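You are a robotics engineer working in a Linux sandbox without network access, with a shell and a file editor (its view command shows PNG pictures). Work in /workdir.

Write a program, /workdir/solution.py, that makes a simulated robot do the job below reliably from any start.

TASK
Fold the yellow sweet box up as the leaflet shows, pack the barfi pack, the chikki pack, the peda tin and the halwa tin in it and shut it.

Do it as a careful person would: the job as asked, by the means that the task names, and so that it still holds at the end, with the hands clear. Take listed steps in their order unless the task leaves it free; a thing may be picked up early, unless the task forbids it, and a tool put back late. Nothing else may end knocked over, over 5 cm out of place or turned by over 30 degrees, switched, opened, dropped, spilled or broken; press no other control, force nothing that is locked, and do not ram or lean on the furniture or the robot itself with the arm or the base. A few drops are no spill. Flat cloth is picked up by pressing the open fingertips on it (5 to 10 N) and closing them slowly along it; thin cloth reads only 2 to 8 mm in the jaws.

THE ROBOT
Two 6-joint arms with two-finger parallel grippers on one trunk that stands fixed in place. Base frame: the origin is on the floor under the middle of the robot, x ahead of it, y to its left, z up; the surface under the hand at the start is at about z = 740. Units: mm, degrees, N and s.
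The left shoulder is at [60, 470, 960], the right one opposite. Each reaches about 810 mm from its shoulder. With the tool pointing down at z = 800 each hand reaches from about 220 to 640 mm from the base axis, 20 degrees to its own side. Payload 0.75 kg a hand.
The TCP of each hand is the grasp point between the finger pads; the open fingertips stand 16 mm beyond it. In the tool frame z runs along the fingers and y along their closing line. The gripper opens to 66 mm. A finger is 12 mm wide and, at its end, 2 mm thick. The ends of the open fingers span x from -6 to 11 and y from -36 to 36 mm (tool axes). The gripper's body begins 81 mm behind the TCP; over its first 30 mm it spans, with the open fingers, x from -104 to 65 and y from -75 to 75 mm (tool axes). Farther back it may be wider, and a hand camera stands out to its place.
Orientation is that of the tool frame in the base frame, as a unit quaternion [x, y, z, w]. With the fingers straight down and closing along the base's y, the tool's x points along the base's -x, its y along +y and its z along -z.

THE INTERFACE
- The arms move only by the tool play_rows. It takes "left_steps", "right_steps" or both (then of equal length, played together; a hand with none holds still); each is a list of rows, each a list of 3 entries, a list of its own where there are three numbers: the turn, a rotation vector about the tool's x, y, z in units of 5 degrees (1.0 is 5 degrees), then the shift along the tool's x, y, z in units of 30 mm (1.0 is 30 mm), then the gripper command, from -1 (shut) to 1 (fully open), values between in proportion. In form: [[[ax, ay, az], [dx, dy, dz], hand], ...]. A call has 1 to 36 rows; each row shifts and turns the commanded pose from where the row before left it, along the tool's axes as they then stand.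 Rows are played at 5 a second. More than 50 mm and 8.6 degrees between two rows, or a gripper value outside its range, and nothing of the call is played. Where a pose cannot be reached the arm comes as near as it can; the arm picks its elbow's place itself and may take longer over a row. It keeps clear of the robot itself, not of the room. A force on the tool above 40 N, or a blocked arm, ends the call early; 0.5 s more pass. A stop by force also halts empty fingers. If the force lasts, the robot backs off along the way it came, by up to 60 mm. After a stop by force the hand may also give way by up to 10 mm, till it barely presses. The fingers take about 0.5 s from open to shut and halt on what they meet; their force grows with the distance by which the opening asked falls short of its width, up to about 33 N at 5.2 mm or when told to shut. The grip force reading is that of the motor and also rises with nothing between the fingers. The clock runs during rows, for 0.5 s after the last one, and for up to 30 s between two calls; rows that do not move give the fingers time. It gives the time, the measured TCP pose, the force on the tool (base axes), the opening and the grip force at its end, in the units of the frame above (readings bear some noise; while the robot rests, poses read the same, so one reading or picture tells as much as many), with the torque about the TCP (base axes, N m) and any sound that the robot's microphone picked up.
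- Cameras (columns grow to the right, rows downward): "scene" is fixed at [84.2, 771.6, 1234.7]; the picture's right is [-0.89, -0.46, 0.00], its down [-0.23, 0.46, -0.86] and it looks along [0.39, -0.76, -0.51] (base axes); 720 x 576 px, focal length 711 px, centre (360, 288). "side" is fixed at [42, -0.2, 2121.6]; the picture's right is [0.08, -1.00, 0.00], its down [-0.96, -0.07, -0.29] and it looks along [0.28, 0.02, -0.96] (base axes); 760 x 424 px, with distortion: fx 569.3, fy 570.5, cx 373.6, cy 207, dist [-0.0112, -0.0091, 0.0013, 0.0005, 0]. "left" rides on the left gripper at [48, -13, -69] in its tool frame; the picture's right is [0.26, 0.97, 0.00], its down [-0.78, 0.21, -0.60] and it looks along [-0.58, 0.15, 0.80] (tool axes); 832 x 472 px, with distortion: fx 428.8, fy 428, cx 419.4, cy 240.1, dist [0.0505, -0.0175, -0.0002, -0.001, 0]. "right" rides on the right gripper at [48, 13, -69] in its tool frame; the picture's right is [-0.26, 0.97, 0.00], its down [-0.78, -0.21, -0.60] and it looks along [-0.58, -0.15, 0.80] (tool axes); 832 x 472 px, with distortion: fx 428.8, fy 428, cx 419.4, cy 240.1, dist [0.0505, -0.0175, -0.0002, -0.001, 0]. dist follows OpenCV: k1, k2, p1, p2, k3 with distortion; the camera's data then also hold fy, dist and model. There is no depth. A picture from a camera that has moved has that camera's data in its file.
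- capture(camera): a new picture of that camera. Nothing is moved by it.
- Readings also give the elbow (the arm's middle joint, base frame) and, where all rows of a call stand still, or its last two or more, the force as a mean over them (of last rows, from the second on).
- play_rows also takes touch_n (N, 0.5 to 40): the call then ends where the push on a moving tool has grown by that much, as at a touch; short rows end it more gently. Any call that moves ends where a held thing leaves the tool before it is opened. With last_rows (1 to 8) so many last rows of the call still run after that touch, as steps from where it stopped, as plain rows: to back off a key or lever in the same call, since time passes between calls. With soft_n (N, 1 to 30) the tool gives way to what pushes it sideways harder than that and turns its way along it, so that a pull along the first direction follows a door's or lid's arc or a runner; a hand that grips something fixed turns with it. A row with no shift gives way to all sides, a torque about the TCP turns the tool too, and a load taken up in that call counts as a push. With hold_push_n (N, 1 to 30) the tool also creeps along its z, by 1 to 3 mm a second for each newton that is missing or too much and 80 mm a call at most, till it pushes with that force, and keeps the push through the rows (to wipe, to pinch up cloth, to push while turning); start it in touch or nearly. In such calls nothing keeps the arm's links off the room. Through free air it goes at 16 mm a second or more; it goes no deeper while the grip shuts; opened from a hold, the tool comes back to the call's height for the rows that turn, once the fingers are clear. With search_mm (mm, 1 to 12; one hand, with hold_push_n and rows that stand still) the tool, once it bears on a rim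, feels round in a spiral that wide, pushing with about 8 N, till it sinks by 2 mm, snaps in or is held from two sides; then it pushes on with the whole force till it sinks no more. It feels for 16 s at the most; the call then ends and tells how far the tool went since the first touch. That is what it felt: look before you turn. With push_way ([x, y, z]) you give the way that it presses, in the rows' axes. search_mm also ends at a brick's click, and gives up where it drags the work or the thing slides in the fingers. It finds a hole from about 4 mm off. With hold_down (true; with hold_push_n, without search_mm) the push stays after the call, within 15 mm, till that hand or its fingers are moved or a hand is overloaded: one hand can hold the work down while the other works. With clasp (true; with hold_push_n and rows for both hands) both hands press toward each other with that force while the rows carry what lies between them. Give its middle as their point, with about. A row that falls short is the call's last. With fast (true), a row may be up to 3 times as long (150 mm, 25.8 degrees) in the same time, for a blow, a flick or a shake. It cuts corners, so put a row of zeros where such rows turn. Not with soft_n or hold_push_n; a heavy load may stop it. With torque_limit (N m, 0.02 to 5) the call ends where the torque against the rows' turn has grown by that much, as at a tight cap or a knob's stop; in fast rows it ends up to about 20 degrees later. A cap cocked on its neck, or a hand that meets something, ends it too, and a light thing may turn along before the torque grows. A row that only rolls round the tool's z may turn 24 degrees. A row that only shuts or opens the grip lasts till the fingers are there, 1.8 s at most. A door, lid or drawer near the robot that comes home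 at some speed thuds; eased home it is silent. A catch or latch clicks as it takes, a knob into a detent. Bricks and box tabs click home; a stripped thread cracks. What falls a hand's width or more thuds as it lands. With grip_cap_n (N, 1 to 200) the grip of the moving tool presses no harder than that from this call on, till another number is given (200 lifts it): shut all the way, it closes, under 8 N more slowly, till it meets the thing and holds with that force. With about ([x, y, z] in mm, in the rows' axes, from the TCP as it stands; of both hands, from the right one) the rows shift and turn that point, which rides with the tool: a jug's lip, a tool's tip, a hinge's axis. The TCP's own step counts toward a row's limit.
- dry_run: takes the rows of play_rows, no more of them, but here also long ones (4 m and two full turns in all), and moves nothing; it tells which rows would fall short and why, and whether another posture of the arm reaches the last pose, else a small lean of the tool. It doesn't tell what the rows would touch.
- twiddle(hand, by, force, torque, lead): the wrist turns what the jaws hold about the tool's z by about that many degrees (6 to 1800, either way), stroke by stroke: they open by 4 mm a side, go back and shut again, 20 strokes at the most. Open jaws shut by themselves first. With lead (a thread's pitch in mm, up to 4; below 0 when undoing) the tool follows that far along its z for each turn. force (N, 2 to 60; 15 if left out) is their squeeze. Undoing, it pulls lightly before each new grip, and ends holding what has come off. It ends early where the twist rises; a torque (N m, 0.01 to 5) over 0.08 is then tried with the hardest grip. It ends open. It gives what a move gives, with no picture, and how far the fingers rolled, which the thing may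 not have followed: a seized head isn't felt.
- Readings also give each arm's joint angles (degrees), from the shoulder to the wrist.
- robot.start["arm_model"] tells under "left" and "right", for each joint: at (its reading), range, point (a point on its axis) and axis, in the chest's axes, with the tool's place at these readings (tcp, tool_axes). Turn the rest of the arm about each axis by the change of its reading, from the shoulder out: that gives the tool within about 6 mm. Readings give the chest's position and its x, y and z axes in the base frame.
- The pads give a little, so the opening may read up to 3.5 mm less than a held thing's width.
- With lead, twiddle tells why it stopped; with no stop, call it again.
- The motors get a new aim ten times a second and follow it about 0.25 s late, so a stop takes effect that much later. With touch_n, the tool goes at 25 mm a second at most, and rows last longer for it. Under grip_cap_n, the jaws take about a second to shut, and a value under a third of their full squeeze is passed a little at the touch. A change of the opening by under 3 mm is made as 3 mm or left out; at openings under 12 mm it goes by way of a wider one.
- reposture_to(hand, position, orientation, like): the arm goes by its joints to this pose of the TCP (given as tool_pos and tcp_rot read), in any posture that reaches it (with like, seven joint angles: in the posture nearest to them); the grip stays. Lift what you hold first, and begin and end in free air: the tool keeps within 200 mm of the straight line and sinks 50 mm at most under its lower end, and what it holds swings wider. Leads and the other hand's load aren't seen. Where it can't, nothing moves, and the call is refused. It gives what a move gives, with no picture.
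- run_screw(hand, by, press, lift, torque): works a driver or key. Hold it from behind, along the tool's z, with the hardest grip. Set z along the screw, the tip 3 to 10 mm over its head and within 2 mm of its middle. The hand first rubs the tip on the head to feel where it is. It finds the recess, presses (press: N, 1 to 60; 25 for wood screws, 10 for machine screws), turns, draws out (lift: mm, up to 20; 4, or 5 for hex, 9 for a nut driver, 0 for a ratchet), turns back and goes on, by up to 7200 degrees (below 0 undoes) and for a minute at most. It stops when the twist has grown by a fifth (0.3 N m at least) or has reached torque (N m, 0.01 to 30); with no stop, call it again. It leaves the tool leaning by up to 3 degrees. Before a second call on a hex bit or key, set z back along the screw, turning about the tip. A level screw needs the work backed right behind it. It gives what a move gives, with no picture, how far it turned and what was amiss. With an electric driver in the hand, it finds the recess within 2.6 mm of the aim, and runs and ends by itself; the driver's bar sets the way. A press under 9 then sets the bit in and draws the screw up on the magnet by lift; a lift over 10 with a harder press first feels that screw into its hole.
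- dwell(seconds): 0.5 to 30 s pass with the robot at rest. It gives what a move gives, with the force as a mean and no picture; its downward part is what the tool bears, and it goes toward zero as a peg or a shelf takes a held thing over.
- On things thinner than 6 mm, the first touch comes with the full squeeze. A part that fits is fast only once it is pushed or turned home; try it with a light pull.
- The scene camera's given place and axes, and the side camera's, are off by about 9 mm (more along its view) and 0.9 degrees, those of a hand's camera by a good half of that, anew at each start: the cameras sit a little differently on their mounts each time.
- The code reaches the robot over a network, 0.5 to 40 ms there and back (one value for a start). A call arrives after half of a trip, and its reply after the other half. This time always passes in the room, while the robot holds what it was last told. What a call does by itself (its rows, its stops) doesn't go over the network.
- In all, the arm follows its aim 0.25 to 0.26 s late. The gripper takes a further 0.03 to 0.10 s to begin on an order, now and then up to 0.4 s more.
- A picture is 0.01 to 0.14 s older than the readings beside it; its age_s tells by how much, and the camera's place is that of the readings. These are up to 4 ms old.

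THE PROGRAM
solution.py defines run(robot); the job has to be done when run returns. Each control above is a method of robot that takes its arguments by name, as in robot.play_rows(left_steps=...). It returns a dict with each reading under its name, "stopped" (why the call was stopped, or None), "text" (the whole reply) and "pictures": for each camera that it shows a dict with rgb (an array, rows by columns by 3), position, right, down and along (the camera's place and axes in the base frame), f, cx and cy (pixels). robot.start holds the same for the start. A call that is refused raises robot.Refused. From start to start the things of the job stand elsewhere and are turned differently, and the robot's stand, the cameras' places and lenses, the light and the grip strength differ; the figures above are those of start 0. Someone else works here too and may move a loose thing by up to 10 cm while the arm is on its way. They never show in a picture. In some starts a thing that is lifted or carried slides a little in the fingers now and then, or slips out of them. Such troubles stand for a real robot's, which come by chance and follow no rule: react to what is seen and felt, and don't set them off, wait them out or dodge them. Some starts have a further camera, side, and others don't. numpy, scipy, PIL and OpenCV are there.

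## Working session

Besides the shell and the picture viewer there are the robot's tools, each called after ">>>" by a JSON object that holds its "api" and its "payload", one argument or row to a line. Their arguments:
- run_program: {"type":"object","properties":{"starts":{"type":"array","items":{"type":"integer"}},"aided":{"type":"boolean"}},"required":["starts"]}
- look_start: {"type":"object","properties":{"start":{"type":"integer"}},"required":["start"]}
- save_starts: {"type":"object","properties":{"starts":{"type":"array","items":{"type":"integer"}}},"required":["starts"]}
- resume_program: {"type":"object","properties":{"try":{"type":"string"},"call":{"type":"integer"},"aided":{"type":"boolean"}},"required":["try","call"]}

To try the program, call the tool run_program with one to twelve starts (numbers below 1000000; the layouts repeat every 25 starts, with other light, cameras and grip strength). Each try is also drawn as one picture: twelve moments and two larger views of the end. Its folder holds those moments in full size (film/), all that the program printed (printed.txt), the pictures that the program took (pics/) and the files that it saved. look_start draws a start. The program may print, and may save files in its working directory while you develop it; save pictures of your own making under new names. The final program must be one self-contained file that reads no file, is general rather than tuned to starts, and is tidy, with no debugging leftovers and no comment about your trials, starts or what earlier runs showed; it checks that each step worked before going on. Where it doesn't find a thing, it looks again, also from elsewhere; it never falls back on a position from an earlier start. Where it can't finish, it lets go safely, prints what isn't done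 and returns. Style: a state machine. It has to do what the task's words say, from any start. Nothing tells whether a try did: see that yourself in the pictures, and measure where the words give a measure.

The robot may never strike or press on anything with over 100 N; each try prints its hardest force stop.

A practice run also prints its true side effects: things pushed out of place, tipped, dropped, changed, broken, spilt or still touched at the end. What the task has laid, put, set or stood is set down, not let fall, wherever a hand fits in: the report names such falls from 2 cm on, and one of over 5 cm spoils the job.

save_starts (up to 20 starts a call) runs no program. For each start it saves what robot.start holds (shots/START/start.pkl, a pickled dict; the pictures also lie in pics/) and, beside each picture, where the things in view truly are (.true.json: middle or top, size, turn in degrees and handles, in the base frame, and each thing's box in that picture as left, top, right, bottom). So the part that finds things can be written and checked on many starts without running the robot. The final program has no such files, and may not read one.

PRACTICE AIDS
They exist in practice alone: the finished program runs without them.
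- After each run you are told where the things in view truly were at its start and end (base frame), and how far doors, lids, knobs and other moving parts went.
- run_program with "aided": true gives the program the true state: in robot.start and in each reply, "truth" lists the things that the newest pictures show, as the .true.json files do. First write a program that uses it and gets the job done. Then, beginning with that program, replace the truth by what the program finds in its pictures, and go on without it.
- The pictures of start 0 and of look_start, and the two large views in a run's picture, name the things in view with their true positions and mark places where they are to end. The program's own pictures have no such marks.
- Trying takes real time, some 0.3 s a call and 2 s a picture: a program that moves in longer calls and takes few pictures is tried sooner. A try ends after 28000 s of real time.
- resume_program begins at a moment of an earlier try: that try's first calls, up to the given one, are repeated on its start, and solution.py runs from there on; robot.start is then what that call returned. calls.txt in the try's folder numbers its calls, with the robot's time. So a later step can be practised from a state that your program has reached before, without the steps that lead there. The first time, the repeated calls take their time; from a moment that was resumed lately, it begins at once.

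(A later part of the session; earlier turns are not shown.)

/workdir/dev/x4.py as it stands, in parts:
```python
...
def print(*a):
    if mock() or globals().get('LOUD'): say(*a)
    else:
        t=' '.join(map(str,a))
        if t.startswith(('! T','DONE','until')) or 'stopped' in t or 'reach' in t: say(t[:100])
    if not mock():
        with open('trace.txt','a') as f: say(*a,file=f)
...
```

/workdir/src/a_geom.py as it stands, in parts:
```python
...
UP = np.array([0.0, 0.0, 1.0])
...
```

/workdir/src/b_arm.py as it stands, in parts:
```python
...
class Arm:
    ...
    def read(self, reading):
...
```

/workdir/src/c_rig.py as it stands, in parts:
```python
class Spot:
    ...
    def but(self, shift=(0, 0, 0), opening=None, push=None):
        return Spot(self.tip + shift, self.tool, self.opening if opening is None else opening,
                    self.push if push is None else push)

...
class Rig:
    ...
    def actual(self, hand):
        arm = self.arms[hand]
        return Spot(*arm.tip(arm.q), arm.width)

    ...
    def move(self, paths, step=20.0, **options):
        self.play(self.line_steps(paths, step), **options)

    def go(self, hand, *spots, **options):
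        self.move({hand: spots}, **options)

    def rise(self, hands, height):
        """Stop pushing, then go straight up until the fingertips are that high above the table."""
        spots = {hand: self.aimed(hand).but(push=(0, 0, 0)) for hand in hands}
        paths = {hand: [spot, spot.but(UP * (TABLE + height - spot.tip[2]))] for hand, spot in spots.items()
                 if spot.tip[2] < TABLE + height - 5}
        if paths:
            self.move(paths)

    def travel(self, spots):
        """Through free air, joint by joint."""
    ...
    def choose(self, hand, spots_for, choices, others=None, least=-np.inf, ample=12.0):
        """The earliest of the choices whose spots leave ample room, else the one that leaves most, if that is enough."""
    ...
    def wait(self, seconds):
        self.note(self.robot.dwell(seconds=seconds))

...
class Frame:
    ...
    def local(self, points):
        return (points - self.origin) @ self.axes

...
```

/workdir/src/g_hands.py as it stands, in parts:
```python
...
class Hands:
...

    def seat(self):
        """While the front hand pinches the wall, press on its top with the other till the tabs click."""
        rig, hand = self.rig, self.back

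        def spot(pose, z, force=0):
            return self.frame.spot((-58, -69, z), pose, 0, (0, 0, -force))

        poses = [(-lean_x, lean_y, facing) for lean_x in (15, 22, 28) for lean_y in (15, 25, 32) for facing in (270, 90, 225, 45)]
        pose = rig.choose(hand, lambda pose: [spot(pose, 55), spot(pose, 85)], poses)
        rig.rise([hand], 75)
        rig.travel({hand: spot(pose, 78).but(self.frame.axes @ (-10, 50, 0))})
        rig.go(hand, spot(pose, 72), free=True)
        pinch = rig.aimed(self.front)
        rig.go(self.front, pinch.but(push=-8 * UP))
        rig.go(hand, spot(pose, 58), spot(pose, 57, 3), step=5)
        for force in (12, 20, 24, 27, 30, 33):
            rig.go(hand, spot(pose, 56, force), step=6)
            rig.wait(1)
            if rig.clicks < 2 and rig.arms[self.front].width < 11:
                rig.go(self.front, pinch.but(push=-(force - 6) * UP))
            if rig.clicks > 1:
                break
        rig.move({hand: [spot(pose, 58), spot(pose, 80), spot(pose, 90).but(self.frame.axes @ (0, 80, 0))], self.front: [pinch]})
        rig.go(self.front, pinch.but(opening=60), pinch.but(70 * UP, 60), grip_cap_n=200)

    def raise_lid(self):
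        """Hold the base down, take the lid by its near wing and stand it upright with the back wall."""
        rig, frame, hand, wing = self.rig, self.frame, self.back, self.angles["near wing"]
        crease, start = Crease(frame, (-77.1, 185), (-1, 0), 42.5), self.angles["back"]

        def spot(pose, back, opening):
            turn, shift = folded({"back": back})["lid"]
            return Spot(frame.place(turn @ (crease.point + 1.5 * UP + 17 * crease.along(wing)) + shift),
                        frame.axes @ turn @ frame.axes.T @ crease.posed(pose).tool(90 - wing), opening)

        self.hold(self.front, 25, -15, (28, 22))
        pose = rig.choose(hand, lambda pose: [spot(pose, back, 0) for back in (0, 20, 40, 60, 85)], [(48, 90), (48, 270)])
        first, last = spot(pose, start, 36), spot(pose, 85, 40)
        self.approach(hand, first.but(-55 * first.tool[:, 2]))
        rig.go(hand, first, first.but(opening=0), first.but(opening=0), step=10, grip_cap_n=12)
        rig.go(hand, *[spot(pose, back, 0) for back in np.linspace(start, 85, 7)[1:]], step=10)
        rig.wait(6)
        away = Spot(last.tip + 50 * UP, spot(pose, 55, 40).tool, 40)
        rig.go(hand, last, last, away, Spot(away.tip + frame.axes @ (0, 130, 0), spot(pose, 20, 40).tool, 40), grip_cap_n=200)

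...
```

>>> {"api": "run_program", "payload": {
  "starts": [0,7,13,2],
  "aided": true
}}

```text
start 0: the program ran to its end; ended at 1536 s after 619 calls; force stops 0; side effects: none; picture: runs/083_start0/film.png
truly, at the start (base frame, mm): yellow sweet box middle [383.0, 48.0, 741.0], turned 24.0 degrees; barfi pack middle [463.0, -405.0, 751.0], turned -125.0 degrees; yellow sweet box inside top [382.0, 50.0, 743.0], turned 24.0 degrees; chikki pack middle [467.0, -297.0, 750.0], turned -106.0 degrees; peda tin middle [728.0, 275.0, 751.0], turned 142.0 degrees; halwa tin middle [440.0, 388.0, 751.0], turned -7.0 degrees; yellow sweet box back wall middle [343.0, 137.0, 741.0], turned to -0.0 degrees (shut 90.0, open 0.0); yellow sweet box lid middle [306.0, 221.0, 741.0], turned to -0.0 degrees (shut 90.0, open 0.0); yellow sweet box left back ear middle [246.0, 93.0, 741.0], turned to 0.0 degrees (shut 90.0, open 0.0); yellow sweet box left lid wing middle [217.0, 184.0, 741.0], turned to 0.0 degrees (shut 90.0, open 0.0); yellow sweet box left front ear middle [325.0, -85.0, 741.0], turned to -0.0 degrees (shut 90.0, open 0.0); yellow sweet box right back ear middle [441.0, 180.0, 741.0], turned to 0.0 degrees (shut 90.0, open 0.0); yellow sweet box right lid wing middle [392.0, 263.0, 741.0], turned to 0.0 degrees (shut 90.0, open 0.0); yellow sweet box left side middle [285.0, 4.0, 741.0], turned to -0.0 degrees (shut 90.0, open 0.0); yellow sweet box lid flap middle [270.0, 301.0, 741.0], turned to 0.0 degrees (shut 90.0, open 0.0); yellow sweet box right side middle [481.0, 92.0, 741.0], turned to -0.0 degrees (shut 90.0, open 0.0)
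truly, at the end (base frame, mm): yellow sweet box middle [369.0, 8.0, 741.0], turned 0.0 degrees; barfi pack middle [403.0, -7.0, 754.0], turned -180.0 degrees; yellow sweet box inside top [369.0, 10.0, 743.0], turned 0.0 degrees; chikki pack middle [328.0, -9.0, 753.0], turned -179.0 degrees; peda tin middle [403.0, 45.0, 754.0], turned 143.0 degrees; halwa tin middle [338.0, 47.0, 754.0], turned -6.0 degrees; yellow sweet box wall top middle [370.0, -60.0, 792.0], turned to 93.7 degrees (shut 90.0, open 0.0); yellow sweet box back wall middle [369.0, 81.0, 767.0], turned to 87.5 degrees (shut 90.0, open 0.0); yellow sweet box right back ear middle [421.0, 77.0, 766.0], turned to 89.5 degrees (shut 90.0, open 0.0); yellow sweet box front wall middle [370.0, -63.0, 767.0], turned to 89.5 degrees (shut 90.0, open 0.0); yellow sweet box left back ear middle [316.0, 77.0, 767.0], turned to 89.5 degrees (shut 90.0, open 0.0); yellow sweet box right front ear middle [421.0, -60.0, 766.0], turned to 89.6 degrees (shut 90.0, open 0.0); yellow sweet box inner wall middle [370.0, -57.0, 767.0], turned to 86.6 degrees (shut 90.0, open 0.0); yellow sweet box lid flap middle [370.0, -52.0, 771.0], turned to 86.0 degrees (shut 90.0, open 0.0); yellow sweet box left front ear middle [317.0, -60.0, 767.0], turned to 89.6 degrees (shut 90.0, open 0.0); yellow sweet box lid middle [369.0, 15.0, 792.0], turned to 92.5 degrees (shut 90.0, open 0.0)
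truly, parts that move: yellow sweet box back wall turns from 90 (shut) to 0 (open) degrees: -0 at the start, -1.5 to 90.5 on the way, 87.5 at the end; yellow sweet box lid turns from 90 (shut) to 0 (open) degrees: -0 at the start, -1.1 to 92.6 on the way, 92.5 at the end; yellow sweet box left back ear turns from 90 (shut) to 0 (open) degrees: 0 at the start, -66.6 to 171.8 on the way, 89.5 at the end; yellow sweet box left lid wing turns from 90 (shut) to 0 (open) degrees: 0 at the start, 0 to 158 on the way, 93.6 at the end; yellow sweet box left front ear turns from 90 (shut) to 0 (open) degrees: -0 at the start, -66.7 to 172 on the way, 89.6 at the end; yellow sweet box right back ear turns from 90 (shut) to 0 (open) degrees: 0 at the start, -72.3 to 172 on the way, 89.5 at the end; yellow sweet box right lid wing turns from 90 (shut) to 0 (open) degrees: 0 at the start, 0 to 166 on the way, 98.9 at the end; yellow sweet box left side turns from 90 (shut) to 0 (open) degrees: -0 at the start, -0 to 157.2 on the way, 89.6 at the end
245 roll >> stopped in row 34 (right hand): the held thing left the tool; the commanded pose is now 
501 stopped: the peda tin is no longer where it was seen
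516 stopped: the peda tin is no longer where it was seen
DONE 619 t=1536 {'bring the box to its place of work': 4, 'prise up the far side': 2, 'lock the fron

start 7: the program ran to its end; ended at 1433 s after 574 calls; force stops 0; side effects: none; picture: runs/083_start7/film.png
truly, at the start (base frame, mm): yellow sweet box middle [424.0, -110.0, 741.0], turned 0.0 degrees; barfi pack middle [273.0, -371.0, 751.0], turned 83.0 degrees; yellow sweet box inside top [424.0, -109.0, 743.0], turned 0.0 degrees; chikki pack middle [479.0, -457.0, 750.0], turned -19.0 degrees; peda tin middle [383.0, 248.0, 751.0], turned -97.0 degrees; halwa tin middle [255.0, 262.0, 751.0], turned -158.0 degrees; yellow sweet box left lid wing middle [329.0, 83.0, 741.0], turned to 0.0 degrees (shut 90.0, open 0.0); yellow sweet box inner wall middle [423.0, -265.0, 741.0], turned to -0.0 degrees (shut 90.0, open 0.0); yellow sweet box wall top middle [423.0, -237.0, 741.0], turned to -0.0 degrees (shut 90.0, open 0.0); yellow sweet box lid middle [425.0, 79.0, 741.0], turned to 0.0 degrees (shut 90.0, open 0.0); yellow sweet box left back ear middle [318.0, -13.0, 741.0], turned to 0.0 degrees (shut 90.0, open 0.0); yellow sweet box left front ear middle [316.0, -207.0, 741.0], turned to -0.0 degrees (shut 90.0, open 0.0); yellow sweet box front wall middle [423.0, -208.0, 741.0], turned to -0.0 degrees (shut 90.0, open 0.0); yellow sweet box lid flap middle [426.0, 166.0, 741.0], turned to 0.0 degrees (shut 90.0, open 0.0); yellow sweet box back wall middle [425.0, -13.0, 741.0], turned to -0.0 degrees (shut 90.0, open 0.0); yellow sweet box right lid wing middle [521.0, 81.0, 741.0], turned to 0.0 degrees (shut 90.0, open 0.0)
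truly, at the end (base frame, mm): yellow sweet box middle [373.0, 2.0, 741.0], turned -1.0 degrees; barfi pack middle [408.0, -13.0, 754.0], turned -1.0 degrees; yellow sweet box inside top [373.0, 4.0, 743.0], turned -1.0 degrees; chikki pack middle [336.0, -15.0, 753.0], turned -1.0 degrees; peda tin middle [404.0, 41.0, 754.0], turned -97.0 degrees; halwa tin middle [343.0, 43.0, 754.0], turned -159.0 degrees; yellow sweet box wall top middle [372.0, -66.0, 792.0], turned to 91.7 degrees (shut 90.0, open 0.0); yellow sweet box back wall middle [374.0, 75.0, 767.0], turned to 87.6 degrees (shut 90.0, open 0.0); yellow sweet box front wall middle [372.0, -70.0, 767.0], turned to 89.5 degrees (shut 90.0, open 0.0); yellow sweet box right front ear middle [424.0, -67.0, 767.0], turned to 89.6 degrees (shut 90.0, open 0.0); yellow sweet box inner wall middle [372.0, -63.0, 767.0], turned to 88.7 degrees (shut 90.0, open 0.0); yellow sweet box right back ear middle [427.0, 70.0, 767.0], turned to 89.4 degrees (shut 90.0, open 0.0); yellow sweet box lid flap middle [372.0, -58.0, 770.0], turned to 85.4 degrees (shut 90.0, open 0.0); yellow sweet box left back ear middle [320.0, 71.0, 767.0], turned to 89.4 degrees (shut 90.0, open 0.0); yellow sweet box left front ear middle [320.0, -66.0, 767.0], turned to 89.6 degrees (shut 90.0, open 0.0); yellow sweet box lid middle [373.0, 9.0, 792.0], turned to 93.1 degrees (shut 90.0, open 0.0)
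truly, parts that move: yellow sweet box left lid wing turns from 90 (shut) to 0 (open) degrees: 0 at the start, 0 to 157.3 on the way, 93 at the end; yellow sweet box inner wall turns from 90 (shut) to 0 (open) degrees: -0 at the start, -0 to 129.3 on the way, 88.7 at the end; yellow sweet box wall top turns from 90 (shut) to 0 (open) degrees: -0 at the start, -0 to 91.9 on the way, 91.7 at the end; yellow sweet box lid turns from 90 (shut) to 0 (open) degrees: 0 at the start, -1.1 to 93.2 on the way, 93.1 at the end; yellow sweet box left back ear turns from 90 (shut) to 0 (open) degrees: 0 at the start, -72.2 to 172 on the way, 89.4 at the end; yellow sweet box left front ear turns from 90 (shut) to 0 (open) degrees: -0 at the start, -72.2 to 170.2 on the way, 89.6 at the end; yellow sweet box front wall turns from 90 (shut) to 0 (open) degrees: -0 at the start, -0.2 to 90.5 on the way, 89.5 at the end; yellow sweet box lid flap turns from 90 (shut) to 0 (open) degrees: 0 at the start, 0 to 114.7 on the way, 85.4 at the end
182 prise >> stopped in row 10 (right hand): the held thing left the tool; the commanded pose is now
DONE 574 t=1433 {'bring the box to its place of work': 4, 'prise up the far side': 2, 'prise up the

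start 13: the program ran to its end; ended at 1471 s after 575 calls; force stops 0; side effects: none; picture: runs/083_start13/film.png
truly, at the start (base frame, mm): yellow sweet box middle [408.0, 91.0, 741.0], turned -165.0 degrees; barfi pack middle [348.0, -486.0, 751.0], turned 25.0 degrees; yellow sweet box inside top [408.0, 90.0, 743.0], turned -165.0 degrees; chikki pack middle [358.0, -345.0, 750.0], turned 7.0 degrees; peda tin middle [390.0, 305.0, 751.0], turned -169.0 degrees; halwa tin middle [698.0, 348.0, 751.0], turned 164.0 degrees; yellow sweet box right lid wing middle [364.0, -119.0, 741.0], turned to 0.0 degrees (shut 90.0, open 0.0); yellow sweet box right back ear middle [329.0, -30.0, 741.0], turned to 0.0 degrees (shut 90.0, open 0.0); yellow sweet box lid middle [456.0, -91.0, 741.0], turned to 0.0 degrees (shut 90.0, open 0.0); yellow sweet box right front ear middle [279.0, 158.0, 741.0], turned to -0.0 degrees (shut 90.0, open 0.0); yellow sweet box front wall middle [382.0, 185.0, 741.0], turned to -0.0 degrees (shut 90.0, open 0.0); yellow sweet box back wall middle [433.0, -3.0, 741.0], turned to -0.0 degrees (shut 90.0, open 0.0); yellow sweet box wall top middle [375.0, 213.0, 741.0], turned to -0.0 degrees (shut 90.0, open 0.0); yellow sweet box right side middle [304.0, 64.0, 741.0], turned to -0.0 degrees (shut 90.0, open 0.0); yellow sweet box lid flap middle [479.0, -176.0, 741.0], turned to 0.0 degrees (shut 90.0, open 0.0); yellow sweet box inner wall middle [368.0, 241.0, 741.0], turned to -0.0 degrees (shut 90.0, open 0.0)
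truly, at the end (base frame, mm): yellow sweet box middle [377.0, -2.0, 741.0], turned -179.0 degrees; barfi pack middle [411.0, 15.0, 754.0], turned 1.0 degrees; chikki pack middle [343.0, 12.0, 753.0], turned 1.0 degrees; halwa tin middle [348.0, -39.0, 754.0], turned 105.0 degrees; yellow sweet box wall top middle [376.0, 66.0, 792.0], turned to 93.7 degrees (shut 90.0, open 0.0); yellow sweet box back wall middle [378.0, -75.0, 767.0], turned to 87.5 degrees (shut 90.0, open 0.0); yellow sweet box front wall middle [376.0, 69.0, 767.0], turned to 89.5 degrees (shut 90.0, open 0.0); yellow sweet box left front ear middle [428.0, 67.0, 767.0], turned to 89.6 degrees (shut 90.0, open 0.0); yellow sweet box lid flap middle [376.0, 58.0, 775.0], turned to 88.5 degrees (shut 90.0, open 0.0); yellow sweet box right back ear middle [325.0, -72.0, 767.0], turned to 89.7 degrees (shut 90.0, open 0.0); yellow sweet box inner wall middle [376.0, 62.0, 767.0], turned to 85.5 degrees (shut 90.0, open 0.0); yellow sweet box left back ear middle [431.0, -70.0, 767.0], turned to 89.4 degrees (shut 90.0, open 0.0); yellow sweet box right front ear middle [324.0, 65.0, 767.0], turned to 89.6 degrees (shut 90.0, open 0.0); yellow sweet box lid middle [377.0, -10.0, 794.0], turned to 91.0 degrees (shut 90.0, open 0.0); yellow sweet box left lid wing middle [440.0, -5.0, 782.0], turned to 139.1 degrees (shut 90.0, open 0.0); yellow sweet box right lid wing middle [302.0, -7.0, 775.0], turned to 95.0 degrees (shut 90.0, open 0.0)
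truly, parts that move: yellow sweet box right lid wing turns from 90 (shut) to 0 (open) degrees: 0 at the start, 0 to 160.6 on the way, 95 at the end; yellow sweet box right back ear turns from 90 (shut) to 0 (open) degrees: 0 at the start, -68.7 to 172 on the way, 89.7 at the end; yellow sweet box lid turns from 90 (shut) to 0 (open) degrees: 0 at the start, -0.7 to 91 on the way, 91 at the end; yellow sweet box right front ear turns from 90 (shut) to 0 (open) degrees: -0 at the start, -68.8 to 171.9 on the way, 89.6 at the end; yellow sweet box front wall turns from 90 (shut) to 0 (open) degrees: -0 at the start, -0.2 to 90.5 on the way, 89.5 at the end; yellow sweet box back wall turns from 90 (shut) to 0 (open) degrees: -0 at the start, -2.2 to 90.5 on the way, 87.5 at the end; yellow sweet box wall top turns from 90 (shut) to 0 (open) degrees: -0 at the start, -0 to 95 on the way, 93.7 at the end; yellow sweet box right side turns from 90 (shut) to 0 (open) degrees: -0 at the start, -0 to 157.9 on the way, 89.4 at the end
379 fold >> stopped in row 8 (right hand): the held thing left the tool; the commanded pose is now t
DONE 575 t=1471 {'bring the box to its place of work': 4, 'prise up the far side': 2, 'prise up the

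start 2: the program ran to its end; ended at 1631 s after 662 calls; force stops 0; side effects: none; picture: runs/083_start2/film.png
truly, at the start (base frame, mm): yellow sweet box middle [481.0, -45.0, 741.0], turned -2.0 degrees; barfi pack middle [458.0, -296.0, 751.0], turned -58.0 degrees; yellow sweet box inside top [481.0, -43.0, 743.0], turned -2.0 degrees; chikki pack middle [691.0, -195.0, 750.0], turned -165.0 degrees; peda tin middle [585.0, 444.0, 751.0], turned 37.0 degrees; halwa tin middle [490.0, 383.0, 751.0], turned 15.0 degrees; yellow sweet box left front ear middle [371.0, -139.0, 741.0], turned to -0.0 degrees (shut 90.0, open 0.0); yellow sweet box left side middle [374.0, -41.0, 741.0], turned to -0.0 degrees (shut 90.0, open 0.0); yellow sweet box left lid wing middle [391.0, 150.0, 741.0], turned to 0.0 degrees (shut 90.0, open 0.0); yellow sweet box left back ear middle [377.0, 55.0, 741.0], turned to 0.0 degrees (shut 90.0, open 0.0); yellow sweet box front wall middle [478.0, -142.0, 741.0], turned to -0.0 degrees (shut 90.0, open 0.0); yellow sweet box wall top middle [477.0, -171.0, 741.0], turned to -0.0 degrees (shut 90.0, open 0.0); yellow sweet box inner wall middle [476.0, -199.0, 741.0], turned to -0.0 degrees (shut 90.0, open 0.0); yellow sweet box lid middle [487.0, 144.0, 741.0], turned to -0.0 degrees (shut 90.0, open 0.0); yellow sweet box back wall middle [484.0, 52.0, 741.0], turned to -0.0 degrees (shut 90.0, open 0.0); yellow sweet box lid flap middle [490.0, 232.0, 741.0], turned to 0.0 degrees (shut 90.0, open 0.0)
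truly, at the end (base frame, mm): yellow sweet box middle [371.0, 0.0, 741.0], turned 1.0 degrees; barfi pack middle [406.0, -15.0, 754.0], turned 1.0 degrees; yellow sweet box inside top [371.0, 2.0, 743.0], turned 1.0 degrees; chikki pack middle [335.0, -16.0, 753.0], turned 1.0 degrees; peda tin middle [403.0, 38.0, 754.0], turned 37.0 degrees; halwa tin middle [339.0, 40.0, 754.0], turned 15.0 degrees; yellow sweet box wall top middle [372.0, -68.0, 793.0], turned to 89.9 degrees (shut 90.0, open 0.0); yellow sweet box back wall middle [370.0, 73.0, 767.0], turned to 87.5 degrees (shut 90.0, open 0.0); yellow sweet box right back ear middle [424.0, 70.0, 767.0], turned to 89.4 degrees (shut 90.0, open 0.0); yellow sweet box front wall middle [372.0, -71.0, 767.0], turned to 89.4 degrees (shut 90.0, open 0.0); yellow sweet box left back ear middle [317.0, 68.0, 767.0], turned to 89.5 degrees (shut 90.0, open 0.0); yellow sweet box inner wall middle [372.0, -64.0, 767.0], turned to 89.5 degrees (shut 90.0, open 0.0); yellow sweet box right front ear middle [424.0, -67.0, 767.0], turned to 89.6 degrees (shut 90.0, open 0.0); yellow sweet box lid flap middle [372.0, -60.0, 772.0], turned to 87.1 degrees (shut 90.0, open 0.0); yellow sweet box left front ear middle [320.0, -68.0, 767.0], turned to 89.6 degrees (shut 90.0, open 0.0); yellow sweet box lid middle [371.0, 8.0, 793.0], turned to 92.4 degrees (shut 90.0, open 0.0)
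truly, parts that move: yellow sweet box left front ear turns from 90 (shut) to 0 (open) degrees: -0 at the start, -69.1 to 172 on the way, 89.6 at the end; yellow sweet box left side turns from 90 (shut) to 0 (open) degrees: -0 at the start, -0 to 158 on the way, 90.2 at the end; yellow sweet box left lid wing turns from 90 (shut) to 0 (open) degrees: 0 at the start, -0.1 to 152.4 on the way, 90.2 at the end; yellow sweet box left back ear turns from 90 (shut) to 0 (open) degrees: 0 at the start, -69 to 166.2 on the way, 89.5 at the end; yellow sweet box front wall turns from 90 (shut) to 0 (open) degrees: -0 at the start, -0.2 to 90.6 on the way, 89.4 at the end; yellow sweet box wall top turns from 90 (shut) to 0 (open) degrees: -0 at the start, -0 to 91.8 on the way, 89.9 at the end; yellow sweet box inner wall turns from 90 (shut) to 0 (open) degrees: -0 at the start, -0 to 136.6 on the way, 89.5 at the end; yellow sweet box lid turns from 90 (shut) to 0 (open) degrees: -0 at the start, -1.3 to 92.4 on the way, 92.4 at the end
496 stopped: the barfi pack is no longer where it was seen
544 carry >> stopped in row 6 (right hand): the held thing left the tool; the commanded pose is now 
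DONE 662 t=1631 {'bring the box to its place of work': 4, 'prise up the far side': 3, 'lock the fron
```

```bash
cd /workdir; for s in 13 0; do echo "=== $s"; awk '/fold_sides/{f=1} f' runs/083_start$s/trace.txt | cut -c1-135; done
```

```text
=== 13
84 == fold_sides t=213
86 peer chikk [ 357. -341.] 0.6:[ 357. -342.    7.] e [-1.   3.3] 0 z 10.0 t 0
89 above chikk 1.7:[0.6 0. ] -0
99 peer chikk [ 400. -390.] 0.6:[ 402. -391.    7.] e [-1.2  2.6] 0 z 10.0 t 0
104 look 0.92 [405 94 15] e-3.1,3.2,-0.1
114 look 0.94 [402 34 2] e-3.1,3.0,-0.2
128 look 0.96 [403 34 2] e-2.2,2.4,-0.2 to=9(2) in=7(16)
142 look 0.95 [404 35 2] e-2.3,2.4,-0.2 ns=20(21)
156 look 0.94 [403 35 2] e-2.6,2.5,-0.1 fs=8(8)
170 look 0.95 [400 37 4] e-2.5,2.2,0.2 fs=25(26)
193 look 0.95 [399 36 5] e-2.5,2.3,-0.4 to=12(1) in=5(16) fs=91(91) ffe=-33(-31) fbe=-31(-31) ns=93(93) nfe=-40(-37) nbe=-37(-37)
193 == fold_ears t=483
209 look 0.96 [401 37 4] e-2.2,2.4,0.0 ffe=89(89) fbe=-24(-23)
224 look 0.97 [403 38 4] e-2.8,2.3,-0.1 nfe=87(89)
239 look 0.96 [407 37 6] e-2.7,2.3,-0.1 nfe=90(76) nbe=77(90)
255 look 0.96 [408 39 6] e-2.3,2.7,-0.4 fbe=85(89) nfe=94(76) nbe=80(90)
255 == roll_front t=654
274 seat >> heard: click, click
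282 look 0.90 [415 43 5] e-2.3,0.9,0.2 fr=89(90) to=94(78) in=94(100) ffe=85(90) fbe=77(89) ns=90(89) nfe=85(90) nbe=84(89)
282 == fold_wings t=715
292 look 0.99 [403 62 0] e-2.8,1.0,0.3 to=90(77) in=90(102) ffe=90(90) nfe=90(90) nbe=86(89)
306 look 0.98 [402 64 -0] e-2.7,1.7,-0.1 nbe=83(89) nw=13(12)
321 look 0.98 [402 65 -0] e-2.4,1.3,-0.3 to=90(94) in=90(86) fbe=75(89) fw=12(13)
336 look 0.99 [400 67 -1] e-2.0,0.7,-0.3 fbe=79(89) fw=33(34)
350 look 0.98 [400 67 -1] e-2.1,1.2,-0.2 fl=24(25)
364 look 0.98 [399 68 -1] e-2.1,0.4,-0.5 nw=35(37)
379 fold >> stopped in row 8 (right hand): the held thing left the tool; the commanded pose is now the measured one
397 look 0.98 [405 66 -6] e-3.0,1.2,-0.4 fl=61(61) fbe=88(89) fw=62(62) nbe=79(88) nw=96(95)
407 look 0.99 [404 62 -0] e-2.3,0.1,-0.0 fbe=78(89) nbe=84(88)
423 look 0.95 [404 63 -0] e-2.3,0.8,-0.2 fbe=75(89) fw=129(103)
423 == raise_lid t=1068
433 look 0.95 [373 -14 -0] e-2.8,0.2,-0.2 fbe=87(89)
447 look 0.92 [372 -8 0] e-2.6,1.3,0.1 ba=29(-2) fbe=98(89)
447 == pack t=1138
450 peer barfi [ 347. -483.] 0.6:[ 347. -483.   25.] e [-1.3  3.4] 0 z 11.0 t 0
455 above barfi 1.6:[1.3 0.2] -0
468 look 0.92 [373 -8 0] e-2.2,1.4,0.1 fbe=90(89)
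472 peer barfi [407.   8.] 1.5:[411.   9.  -1.] e [-3.5  1.3] -1 z 14.0 t 0
475 peer chikk [ 402. -391.] 0.6:[ 402. -391.    7.] e [-1.2  3.3] 0 z 10.0 t 0
481 above chikk 1.7:[ 1.4 -0.4] -0
494 look 0.92 [373 -8 0] e-2.3,1.3,0.1 fbe=102(89) nbe=89(89)
497 peer chikk [337.   9.] 1.3:[340.   7.   1.] e [-1.4  0.8] 1 z 13.0 t 0
501 peer peda  [388. 306.] 0.2:[388. 306.   4.] e [-1.7  0.6]  z 11.0 t 0
506 above peda  0.6:[-0.1  0.4] -4
519 look 0.92 [375 -7 -0] e-2.6,1.7,-0.4 fs=88(90) fbe=89(89) nbe=93(89)
523 peer peda  [403. -45.] 1.6:[ 406.  -45. -104.] e [-2.3  2.8]  z 14.0 t 0
527 peer halwa [695. 348.] 0.6:[694. 348.   2.] 6.6:[772. 471. -75.] e [-3.7  0.4]  z 11.0 t 0
534 above halwa 0.3:[1.1 0.4] 0
546 look 0.93 [374 -7 -0] e-1.8,0.8,-0.1 nbe=86(89)
549 peer halwa [345. -44.] 0.8:[344. -41. -19.] e [-2.9  2.8]  z 14.0 t 0
549 == shut t=1394
574 look 0.94 [374 -1 1] e-2.6,0.9,-0.2 ba=88(88) li=100(91) fl=93(88) fs=92(90) fbe=24(89) fw=129(139) nbe=108(90)
DONE 575 t=1471 {'bring the box to its place of work': 4, 'prise up the far side': 2, 'prise up the near wing': 2, 'prise up the far wi
=== 0
79 == fold_sides t=185
89 look 0.94 [403 -28 7] e-0.3,-6.2,-0.7
99 look 0.93 [399 -34 2] e-0.3,-5.3,-0.7
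113 look 0.94 [399 -34 2] e0.0,-6.4,-0.7 to=9(2) in=6(17)
127 look 0.93 [398 -33 3] e-0.4,-5.5,-0.5 ns=20(20)
141 look 0.94 [398 -33 2] e-0.4,-5.3,0.2
155 look 0.94 [397 -34 2] e0.4,-5.4,-0.4 fs=12(13)
177 look 0.95 [394 -36 0] e-0.5,-5.5,0.0 to=15(1) in=2(17) fs=93(93) ffe=-38(-37) fbe=-37(-37) ns=93(92) nfe=-38(-36) nbe=-36(-36)
177 == fold_ears t=447
192 look 0.95 [398 -37 1] e-0.5,-4.7,-0.8 ffe=88(88) fbe=-29(-29)
208 look 0.96 [403 -36 2] e-0.6,-5.5,-0.2 nfe=90(89) nbe=-28(-28)
223 look 0.94 [403 -36 2] e-0.6,-5.0,-0.7 nfe=94(84) nbe=87(88)
239 look 0.96 [400 -40 4] e-0.5,-5.8,0.1 fbe=76(89)
239 == roll_front t=622
245 roll >> stopped in row 34 (right hand): the held thing left the tool; the commanded pose is now the measured one
280 look 0.95 [406 -36 5] e-0.5,-5.5,0.0 fr=51(52) to=38(33) in=75(80) fbe=84(89) nfe=86(89) nbe=82(88)
300 seat >> heard: click, click
309 look 0.96 [410 -33 6] e-0.2,-4.3,-0.3 fr=90(89) to=117(88) in=71(91) nfe=118(90) nbe=73(88)
309 == fold_wings t=765
319 look 1.00 [400 -58 1] e-0.4,-4.3,-0.5 to=90(86) in=90(93) nfe=90(90) nbe=84(88)
333 look 0.99 [398 -60 1] e-0.7,-4.5,-0.1 nbe=79(85) nw=19(19)
347 look 0.99 [398 -61 1] e-0.5,-4.5,0.2 to=90(95) in=90(85) fw=10(10)
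361 look 0.99 [396 -63 1] e-0.6,-4.0,-0.8 fbe=87(88) fw=31(33)
375 look 0.99 [397 -62 1] e0.3,-4.2,0.2 fl=28(27)
406 look 0.98 [398 -63 2] e0.3,-4.2,-0.6 fl=60(60) fw=100(99) nbe=80(83) nw=94(94)
406 == raise_lid t=1010
416 look 0.98 [370 16 0] e0.5,-4.4,-0.6
430 look 0.98 [369 11 0] e0.5,-5.4,-0.5 ba=29(78) fbe=74(89) nbe=73(83)
430 == pack t=1078
433 peer barfi [ 462. -407.] 0.8:[ 462. -407.   54.] e [-1.2 -1.7] -1 z 11.0 t 0
438 above barfi 0.8:[ 2.2 -3.2] -0
451 look 0.98 [369 11 0] e0.2,-5.2,-0.5 nbe=73(88)
454 peer barfi [405.  -5.] 1.7:[403.  -5. 182.] e [ 0.2 -5.9] 1 z 14.0 t 0
458 peer chikk [ 466. -300.] 0.5:[ 466. -300.   73.] e [-0.9 -2.8] -1 z 10.0 t 0
463 above chikk 1.8:[ 2.3 -2.9] 0
475 look 0.98 [370 11 0] e0.9,-5.0,-0.5 fbe=72(89) ns=90(90)
478 peer chikk [333.  -6.] 1.3:[329.  -7. 180.] e [ 0.9 -5.3] -1 z 13.0 t 0
481 peer peda  [730. 266.] 0.4:[731. 266.   3.] e [ 2.8 -8.5]  z 11.0 t 0
  !call 485 hands 576 table 119 margin 21 x 314 leaflet -6 draw_in approach travel
  !call 486 hands 579 table 54 margin 17 x 314 leaflet -13 put_by draw_in approach
  !call 487 hands 595 table 44 margin -3 x 314 leaflet -14 pack put_by draw_in
  !call 488 hands 567 table 59 margin -1 x 314 leaflet 9 look part rise
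492 look 0.99 [370 11 1] e0.5,-5.2,-0.5 fbe=76(89)
495 peer peda  [645. 293.] 0.4:[643. 293.   3.] e [ 2.8 -7.3]  z 11.0 t 0
  !call 499 hands 568 table 80 margin 16 x 314 leaflet 8 put_by carry approach
500 above peda  3.7:[-0.9 -7.8] 81
501 stopped: the peda tin is no longer where it was seen
507 look 0.99 [369 11 0] e0.4,-5.1,-0.5
510 peer peda  [643. 293.] 0.5:[643. 292.   3.] e [ 3.5 -7.9]  z 11.0 t 0
  !call 514 hands 568 table 80 margin 16 x 314 leaflet 8 put_by carry approach
515 above peda  3.5:[ -0.7 -11.5] 8
516 stopped: the peda tin is no longer where it was seen
522 look 0.99 [369 11 0] e0.1,-5.0,-0.5
525 peer peda  [643. 292.] 0.4:[642. 292.   2.] e [ 2.2 -8.1]  z 11.0 t 0
  !call 529 hands 567 table 80 margin 16 x 314 leaflet 7 put_by carry approach
530 above peda  3.7:[-0.9 -3.5] 82
542 look 0.99 [370 11 0] e0.7,-5.3,-0.5 fbe=73(89)
545 peer peda  [550. 290.] 0.4:[551. 291.  -0.] e [ 3.1 -6.9]  z 11.0 t 0
550 above peda  1.5:[-0.9  2.2] -2
563 look 0.98 [370 11 0] e0.4,-5.2,-0.7 nbe=71(88)
567 peer peda  [399.  48.] 1.6:[401.  47.  64.] e [ 2.4 -4.8]  z 14.0 t 0
572 peer halwa [444. 380.] 0.5:[443. 380.  -3.] e [ 2.9 -7.6]  z 11.0 t 0
577 above halwa 1.3:[-0.8  2. ] 0
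590 look 0.99 [370 10 0] e0.4,-5.7,-0.7 nbe=73(88)
593 peer halwa [340.  48.] 1.1:[338.  45. -41.] e [-0.5 -7.7]  z 14.0 t 0
593 == shut t=1460
618 look 0.99 [370 3 -0] e0.6,-4.9,-0.1 ba=88(88) li=91(92) fl=90(86) fbe=86(90) nbe=86(90)
DONE 619 t=1536 {'bring the box to its place of work': 4, 'prise up the far side': 2, 'lock the front wall': 2, 'prise up the far wing'
```

View /workdir/runs/083_start13/film.png

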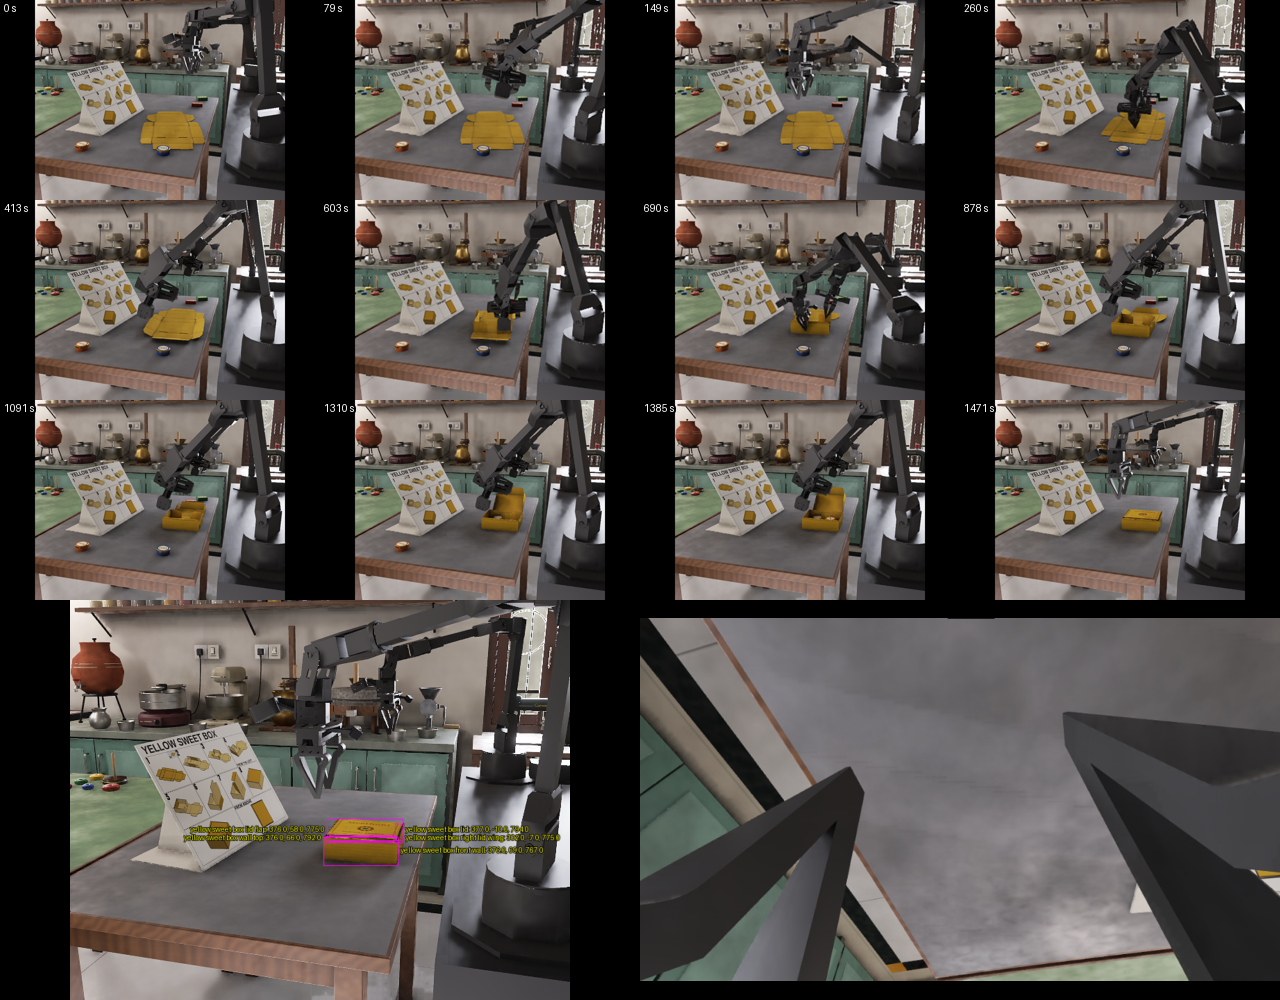

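```bash
cd /workdir; show(){ grep -A1 -E "^[0-9]+ (play|dwel) .*(seat|\.roll )" runs/$1/log.txt | grep -v '^--' | tr -d '\n' | sed 's/\([0-9][0-9][0-9] [pd]\)/\n\1/g' | sed 's/ [a-z_.<>]*\.\(seat\|roll\)/ \1/; s/w0 g2[0-9]//; s/      / /g' | cut -c1-110 | sed -n "$2"; }; show 083_start0 '2,32p'; echo; awk '/roll_front/{f=1} /fold_wings/{f=0} f' runs/083_start2/trace.txt | cut -c1-130;  show 083_start2 '2,22p'; python3 - <<'E'
import pickle,glob
for n in (397,423,433,447,468):
    T=pickle.load(open('/workdir/runs/083_start13/look%d.pkl'%n,'rb'))
    print(n,[(k,v.get('now'),k in T['fresh']) for k,v in T['T'].items() if 'wing' in k])
E
```

```text
245 play roll l F[-4  3  4]  r F[5 3 4] w25 g3
246 play roll l F[ 6 -6 20]  r F[6 2 3] w25 g2 l e[0.7 1.5 0.4]
247 play roll l F[ 5 -5 21]  r F[0 2 4] w35 g1 r e[-5.8  3.5 -2.7]
248 play roll l F[ 5 -4 20]  r F[8 9 0] w23 g5 r e[-5.9  8.5  0.1]
249 play seat.rise l F[ 0  0 -6]  r F[ 4  4 -1] w22 g7 l e[-2.3  0.  -5.7]
250 play seat.travel l F[-4 10  2]  r F[3 3 0] w22 g6 l e[-1.3  2.8 -3.3]
252 play seat l F[-5 15  2]  r F[3 3 0] w22 g6 l e[2.5 2.3 0.4]
253 play seat l F[-6 14  1]  r F[0 0 8] w19 g5 r e[-2.3 -2.2 -5.9]
254 play seat l F[ 1 -3  2]  r F[ 0 -1  8] w16 g6 l e[ 0.6  3.4 -3.6]
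255 play seat l F[-3  9  6]  r F[1 1 6] w15 g6 l e[ -3.5   7.7 -18. ]
256 dwel seat.wait l F[-3  9  7]  r F[5 2 8] w13 g5
257 play seat l F[ 1 -2 16]  r F[3 2 6] w12 g6 l e[ -2.7   8.3 -17.7]
258 dwel seat.wait l F[ 2 -4 16]  r F[3 0 6] w10 g6
259 play seat l F[ 4 -5 14]  r F[ 0  0 12] w9 g19 r e[ -3.6  -6.8 -14. ]
260 play seat l F[ 2 -1 18]  r F[1 1 9] w8 g19 l e[ -2.8   8.7 -17.8]
261 dwel seat.wait l F[ 1  1 19]  r F[ 1  1 10] w8 g18
262 play seat l F[ 4 -3 19]  r F[ 6  5 15] w8 g18 r e[ -3.6  -7.7 -14.5]
263 play seat l F[  5 -11  22]  r F[ 6  6 15] w8 g19 l e[ -2.8   8.7 -17.8]
264 dwel seat.wait l F[ 5 -9 24]  r F[ 6  6 15] w8 g18
265 play seat l F[ 6 -8 24]  r F[ 6  6 17] w8 g19 r e[ -3.9  -6.8 -14.5]
266 play seat l F[ 5 -9 28]  r F[ 6  7 17] w8 g19 l e[ -2.8   9.3 -18.5]
267 dwel seat.wait l F[ 5 -9 27]  r F[ 5  6 16] w8 g18
268 play seat l F[ 5 -9 27]  r F[ 3  3 20] w8 g19 r e[ -3.6  -7.  -14.1]
269 play seat l F[ 3 -4 28]  r F[ 2  3 20] w8 g18 l e[ -2.9   9.7 -18.6]
270 dwel seat.wait l F[ 5 -1 16]  r F[ 2  1 23] w8 g18
271 play seat l F[ 6 -3 18]  r F[ 2  3 21] w8 g19 r e[ -4.3  -6.8 -14.1]
272 play seat l F[  6 -12  -3]  r F[ 6  5 -4] w8 g19 l e[ 0.9  1.5 -2.9] r e[-0.8 -1.4 -3.1]
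273 play seat l F[  5 -10  -3]  r F[ 2  1 -4] w60 g0 r e[ 0.1 -0.9 -3.7]
286 play roll l F[ 0  2 25]  r F[ -7 -11   3] w25 g3
287 play roll l F[ 0  2 24]  r F[-2 -1  4] w35 g1 r e[-4.5  3.1 -1.9]
288 play roll l F[ 0  1 25]  r F[1 0 1] w13 g6 r e[-4.7  2.  -0.3]

259 == roll_front t=676
297 look 0.96 [396 -33 0] e-1.8,4.0,0.4 fr=51(52) to=15(33) in=94(81) fbe=85(88) nfe=88(89) nbe=77(86)
316 seat >> heard: click, click
324 look 0.99 [398 -32 2] e-1.0,4.0,0.6 fr=89(90) to=67(81) in=99(98) ffe=88(90) nfe=110(90) nbe=69(86)
265 play roll l F[-2  1 26]  r F[-3 -6  5] w24 g2
266 play roll l F[-2  2 25]  r F[1 2 5] w34 g1 r e[-1.8  2.9 -0.6]
267 play roll l F[-1  2 25]  r F[ 9 10  0] w22 g6 r e[-2.3  6.4  2.5]
268 play seat.rise l F[ 1 -1 -6]  r F[6 8 0] w22 g6 l e[-1.  -1.1 -4.3]
269 play seat.travel l F[-4 10  1]  r F[3 3 0] w21 g8 l e[2.7 0.4 0.3]
270 play seat l F[-5 12  1]  r F[2 3 0] w21 g7 l e[2.9 0.8 1.6]
271 play seat l F[-5 11  0]  r F[2 3 9] w19 g5 r e[ 0.4 -0.7 -1.7]
272 play seat l F[ 0 -1  3]  r F[-3 -2  9] w16 g6 l e[-0.7  1.4 -3.8]
273 play seat l F[-2  6  8]  r F[0 1 7] w14 g6 l e[ -2.7   6.2 -16.2]
274 dwel seat.wait l F[-2  5  7]  r F[4 4 8] w12 g7
275 play seat l F[  4 -11  16]  r F[2 2 8] w10 g7 l e[ -2.8   6.3 -16.7]
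276 dwel seat.wait l F[  5 -10  16]  r F[2 1 8] w9 g5
277 play seat l F[  5 -10  16]  r F[3 4 8] w9 g5 r e[ -0.1  -6.  -10.2]
278 play seat l F[ 3 -4 19]  r F[ 3  3 10] w8 g19 l e[ -2.5   6.4 -16.7]
279 dwel seat.wait l F[ 3 -4 19]  r F[ 3  3 10] w8 g20
280 play seat l F[ 2 -4 19]  r F[ 0  2 16] w8 g20 r e[ -1.3  -5.9 -11. ]
281 play seat l F[  6 -12  22]  r F[ 0  2 15] w8 g20 l e[ -2.9   6.7 -16.8]
282 dwel seat.wait l F[  5 -10  23]  r F[ 1  2 15] w8 g20
283 play seat l F[ 5 -9 24]  r F[-1  2 19] w8 g19 r e[ -0.6  -6.1 -10.6]
284 play seat l F[ 1 -2 25]  r F[ 0  0 19] w8 g20 l e[ -3.2   7.5 -17.5]
285 dwel seat.wait l F[ 3 -3 25]  r F[ 0  1 19] w8 g20
397 [('right lid wing', 95.2, True), ('left lid wing', 62.4, True)]
423 [('right lid wing', 95.2, True), ('left lid wing', 102.8, True)]
433 [('right lid wing', 95.1, True), ('left lid wing', 102.8, True)]
447 [('right lid wing', 95.2, True), ('left lid wing', 102.7, True)]
468 [('right lid wing', 95.2, True), ('left lid wing', 102.7, True)]
```

```bash
cd /workdir; python3 - <<'E'
p='src/g_hands.py'; s=open(p).read()
old=s[s.index("    def seat(self):"):s.index("    def raise_lid")]
new='''    def seat(self):
        """While the front hand pinches the wall, press on its top with the other till the tabs click."""
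        rig, frame, hand, arm, grip = self.rig, self.frame, self.back, self.rig.arms[self.front], self.rig.actual(self.front)

        def pinch(force):
            """The outer finger stays where it is, as the walls close up."""
            return grip.but(frame.axes @ (0, (arm.width - grip.opening) / 2, 0), 0, -force * UP)

        def spot(pose, z, force=0, aside=0):
            return frame.spot((-58, y + aside, z), pose, 0, (0, 0, -force))

        y = -69
        poses = [(-lean_x, lean_y, facing) for lean_x in (15, 22, 28) for lean_y in (15, 25, 32) for facing in (270, 90, 225, 45)]
        pose = rig.choose(hand, lambda pose: [spot(pose, 55), spot(pose, 85)], poses)
        rig.go(self.front, pinch(8))
        rig.rise([hand], 75)
        rig.travel({hand: spot(pose, 78, aside=50)})
        y = frame.local(rig.actual(self.front).tip)[1] - arm.width / 2 + 3
        for _ in range(3):
            rig.go(hand, spot(pose, 72), free=True)
            rig.go(hand, spot(pose, 58), spot(pose, 57, 3), step=5)
            for force in (12, 20, 24, 27, 30, 33):
                rig.go(hand, spot(pose, 56, force), step=6)
                rig.wait(1)
                _, slid, height = frame.local(rig.actual(hand).tip)
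                if rig.clicks < 2 and height > 47:
                    rig.go(self.front, pinch(force - 6 if arm.width < 11 else 8))
                if rig.clicks > 1 or height <= 47:
                    break
            rig.go(hand, spot(pose, 58, aside=slid - y), spot(pose, 76, aside=slid - y))
            if rig.clicks or height > 47:
                break
            y -= 5 * np.sign(slid - y)
        rig.move({hand: [spot(pose, 90, aside=80)], self.front: [pinch(0)]})
        rig.go(self.front, pinch(0).but(opening=60), pinch(0).but(70 * UP, 60), grip_cap_n=200)

'''
s=s.replace(old,new)
open(p,'w').write(s)
E
cat dev/ov.py | head -30; python3 dev/ov.py 0.6 runs/083_start13/look423.pkl
```

```text
"""ov.py scale look.pkl...: overlays of the fit started from the true angles"""
exec(open('/workdir/dev/lib.py').read())
TN={'front':'front wall','top':'wall top','inner':'inner wall','back':'back wall','lid':'lid','flap':'lid flap'}
def tn(n,ls):
    if n in TN: return TN[n]
    side,part=n.split(' ',1); return ('right ' if (side=='far')==(ls>0) else 'left ')+part.replace('wing','lid wing')
if __name__=='__main__':
  rows=[]
  for f in sys.argv[2:]:
    d=pickle.load(open(f,'rb')); V=[unraw(r) for r in d['views']]; fr=Frame(*d['frame'])
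    fit=Fit(V,fr,d['angles'],(8,8,4),{n:d['doubts'].get(n,2.0) for n in CREASES}); fit.search(); fit.refine()
    print(f,round(fit.agreement,2),{n:(round(a),d['T'].get(tn(n,fr.lid_side),{}).get('now')) for n,a in fit.box()[1].items() if n in d['doubts'] or n in('back','lid','flap')})
    rows.append(np.hstack([overlay(fit,k)[:472] for k in (0,1)]))
  s=float(sys.argv[1]); cv2.imwrite('/workdir/v/m.png',cv2.resize(np.vstack(rows),None,fx=s,fy=s,interpolation=cv2.INTER_AREA))
runs/083_start13/look423.pkl 0.95 {'back': (0, -0.1), 'lid': (0, 0.1), 'flap': (62, 61.3), 'far front ear': (85, 89.6), 'far back ear': (74, 88.6), 'far wing': (129, 102.8), 'near front ear': (84, 89.6), 'near back ear': (85, 87.7)}
```

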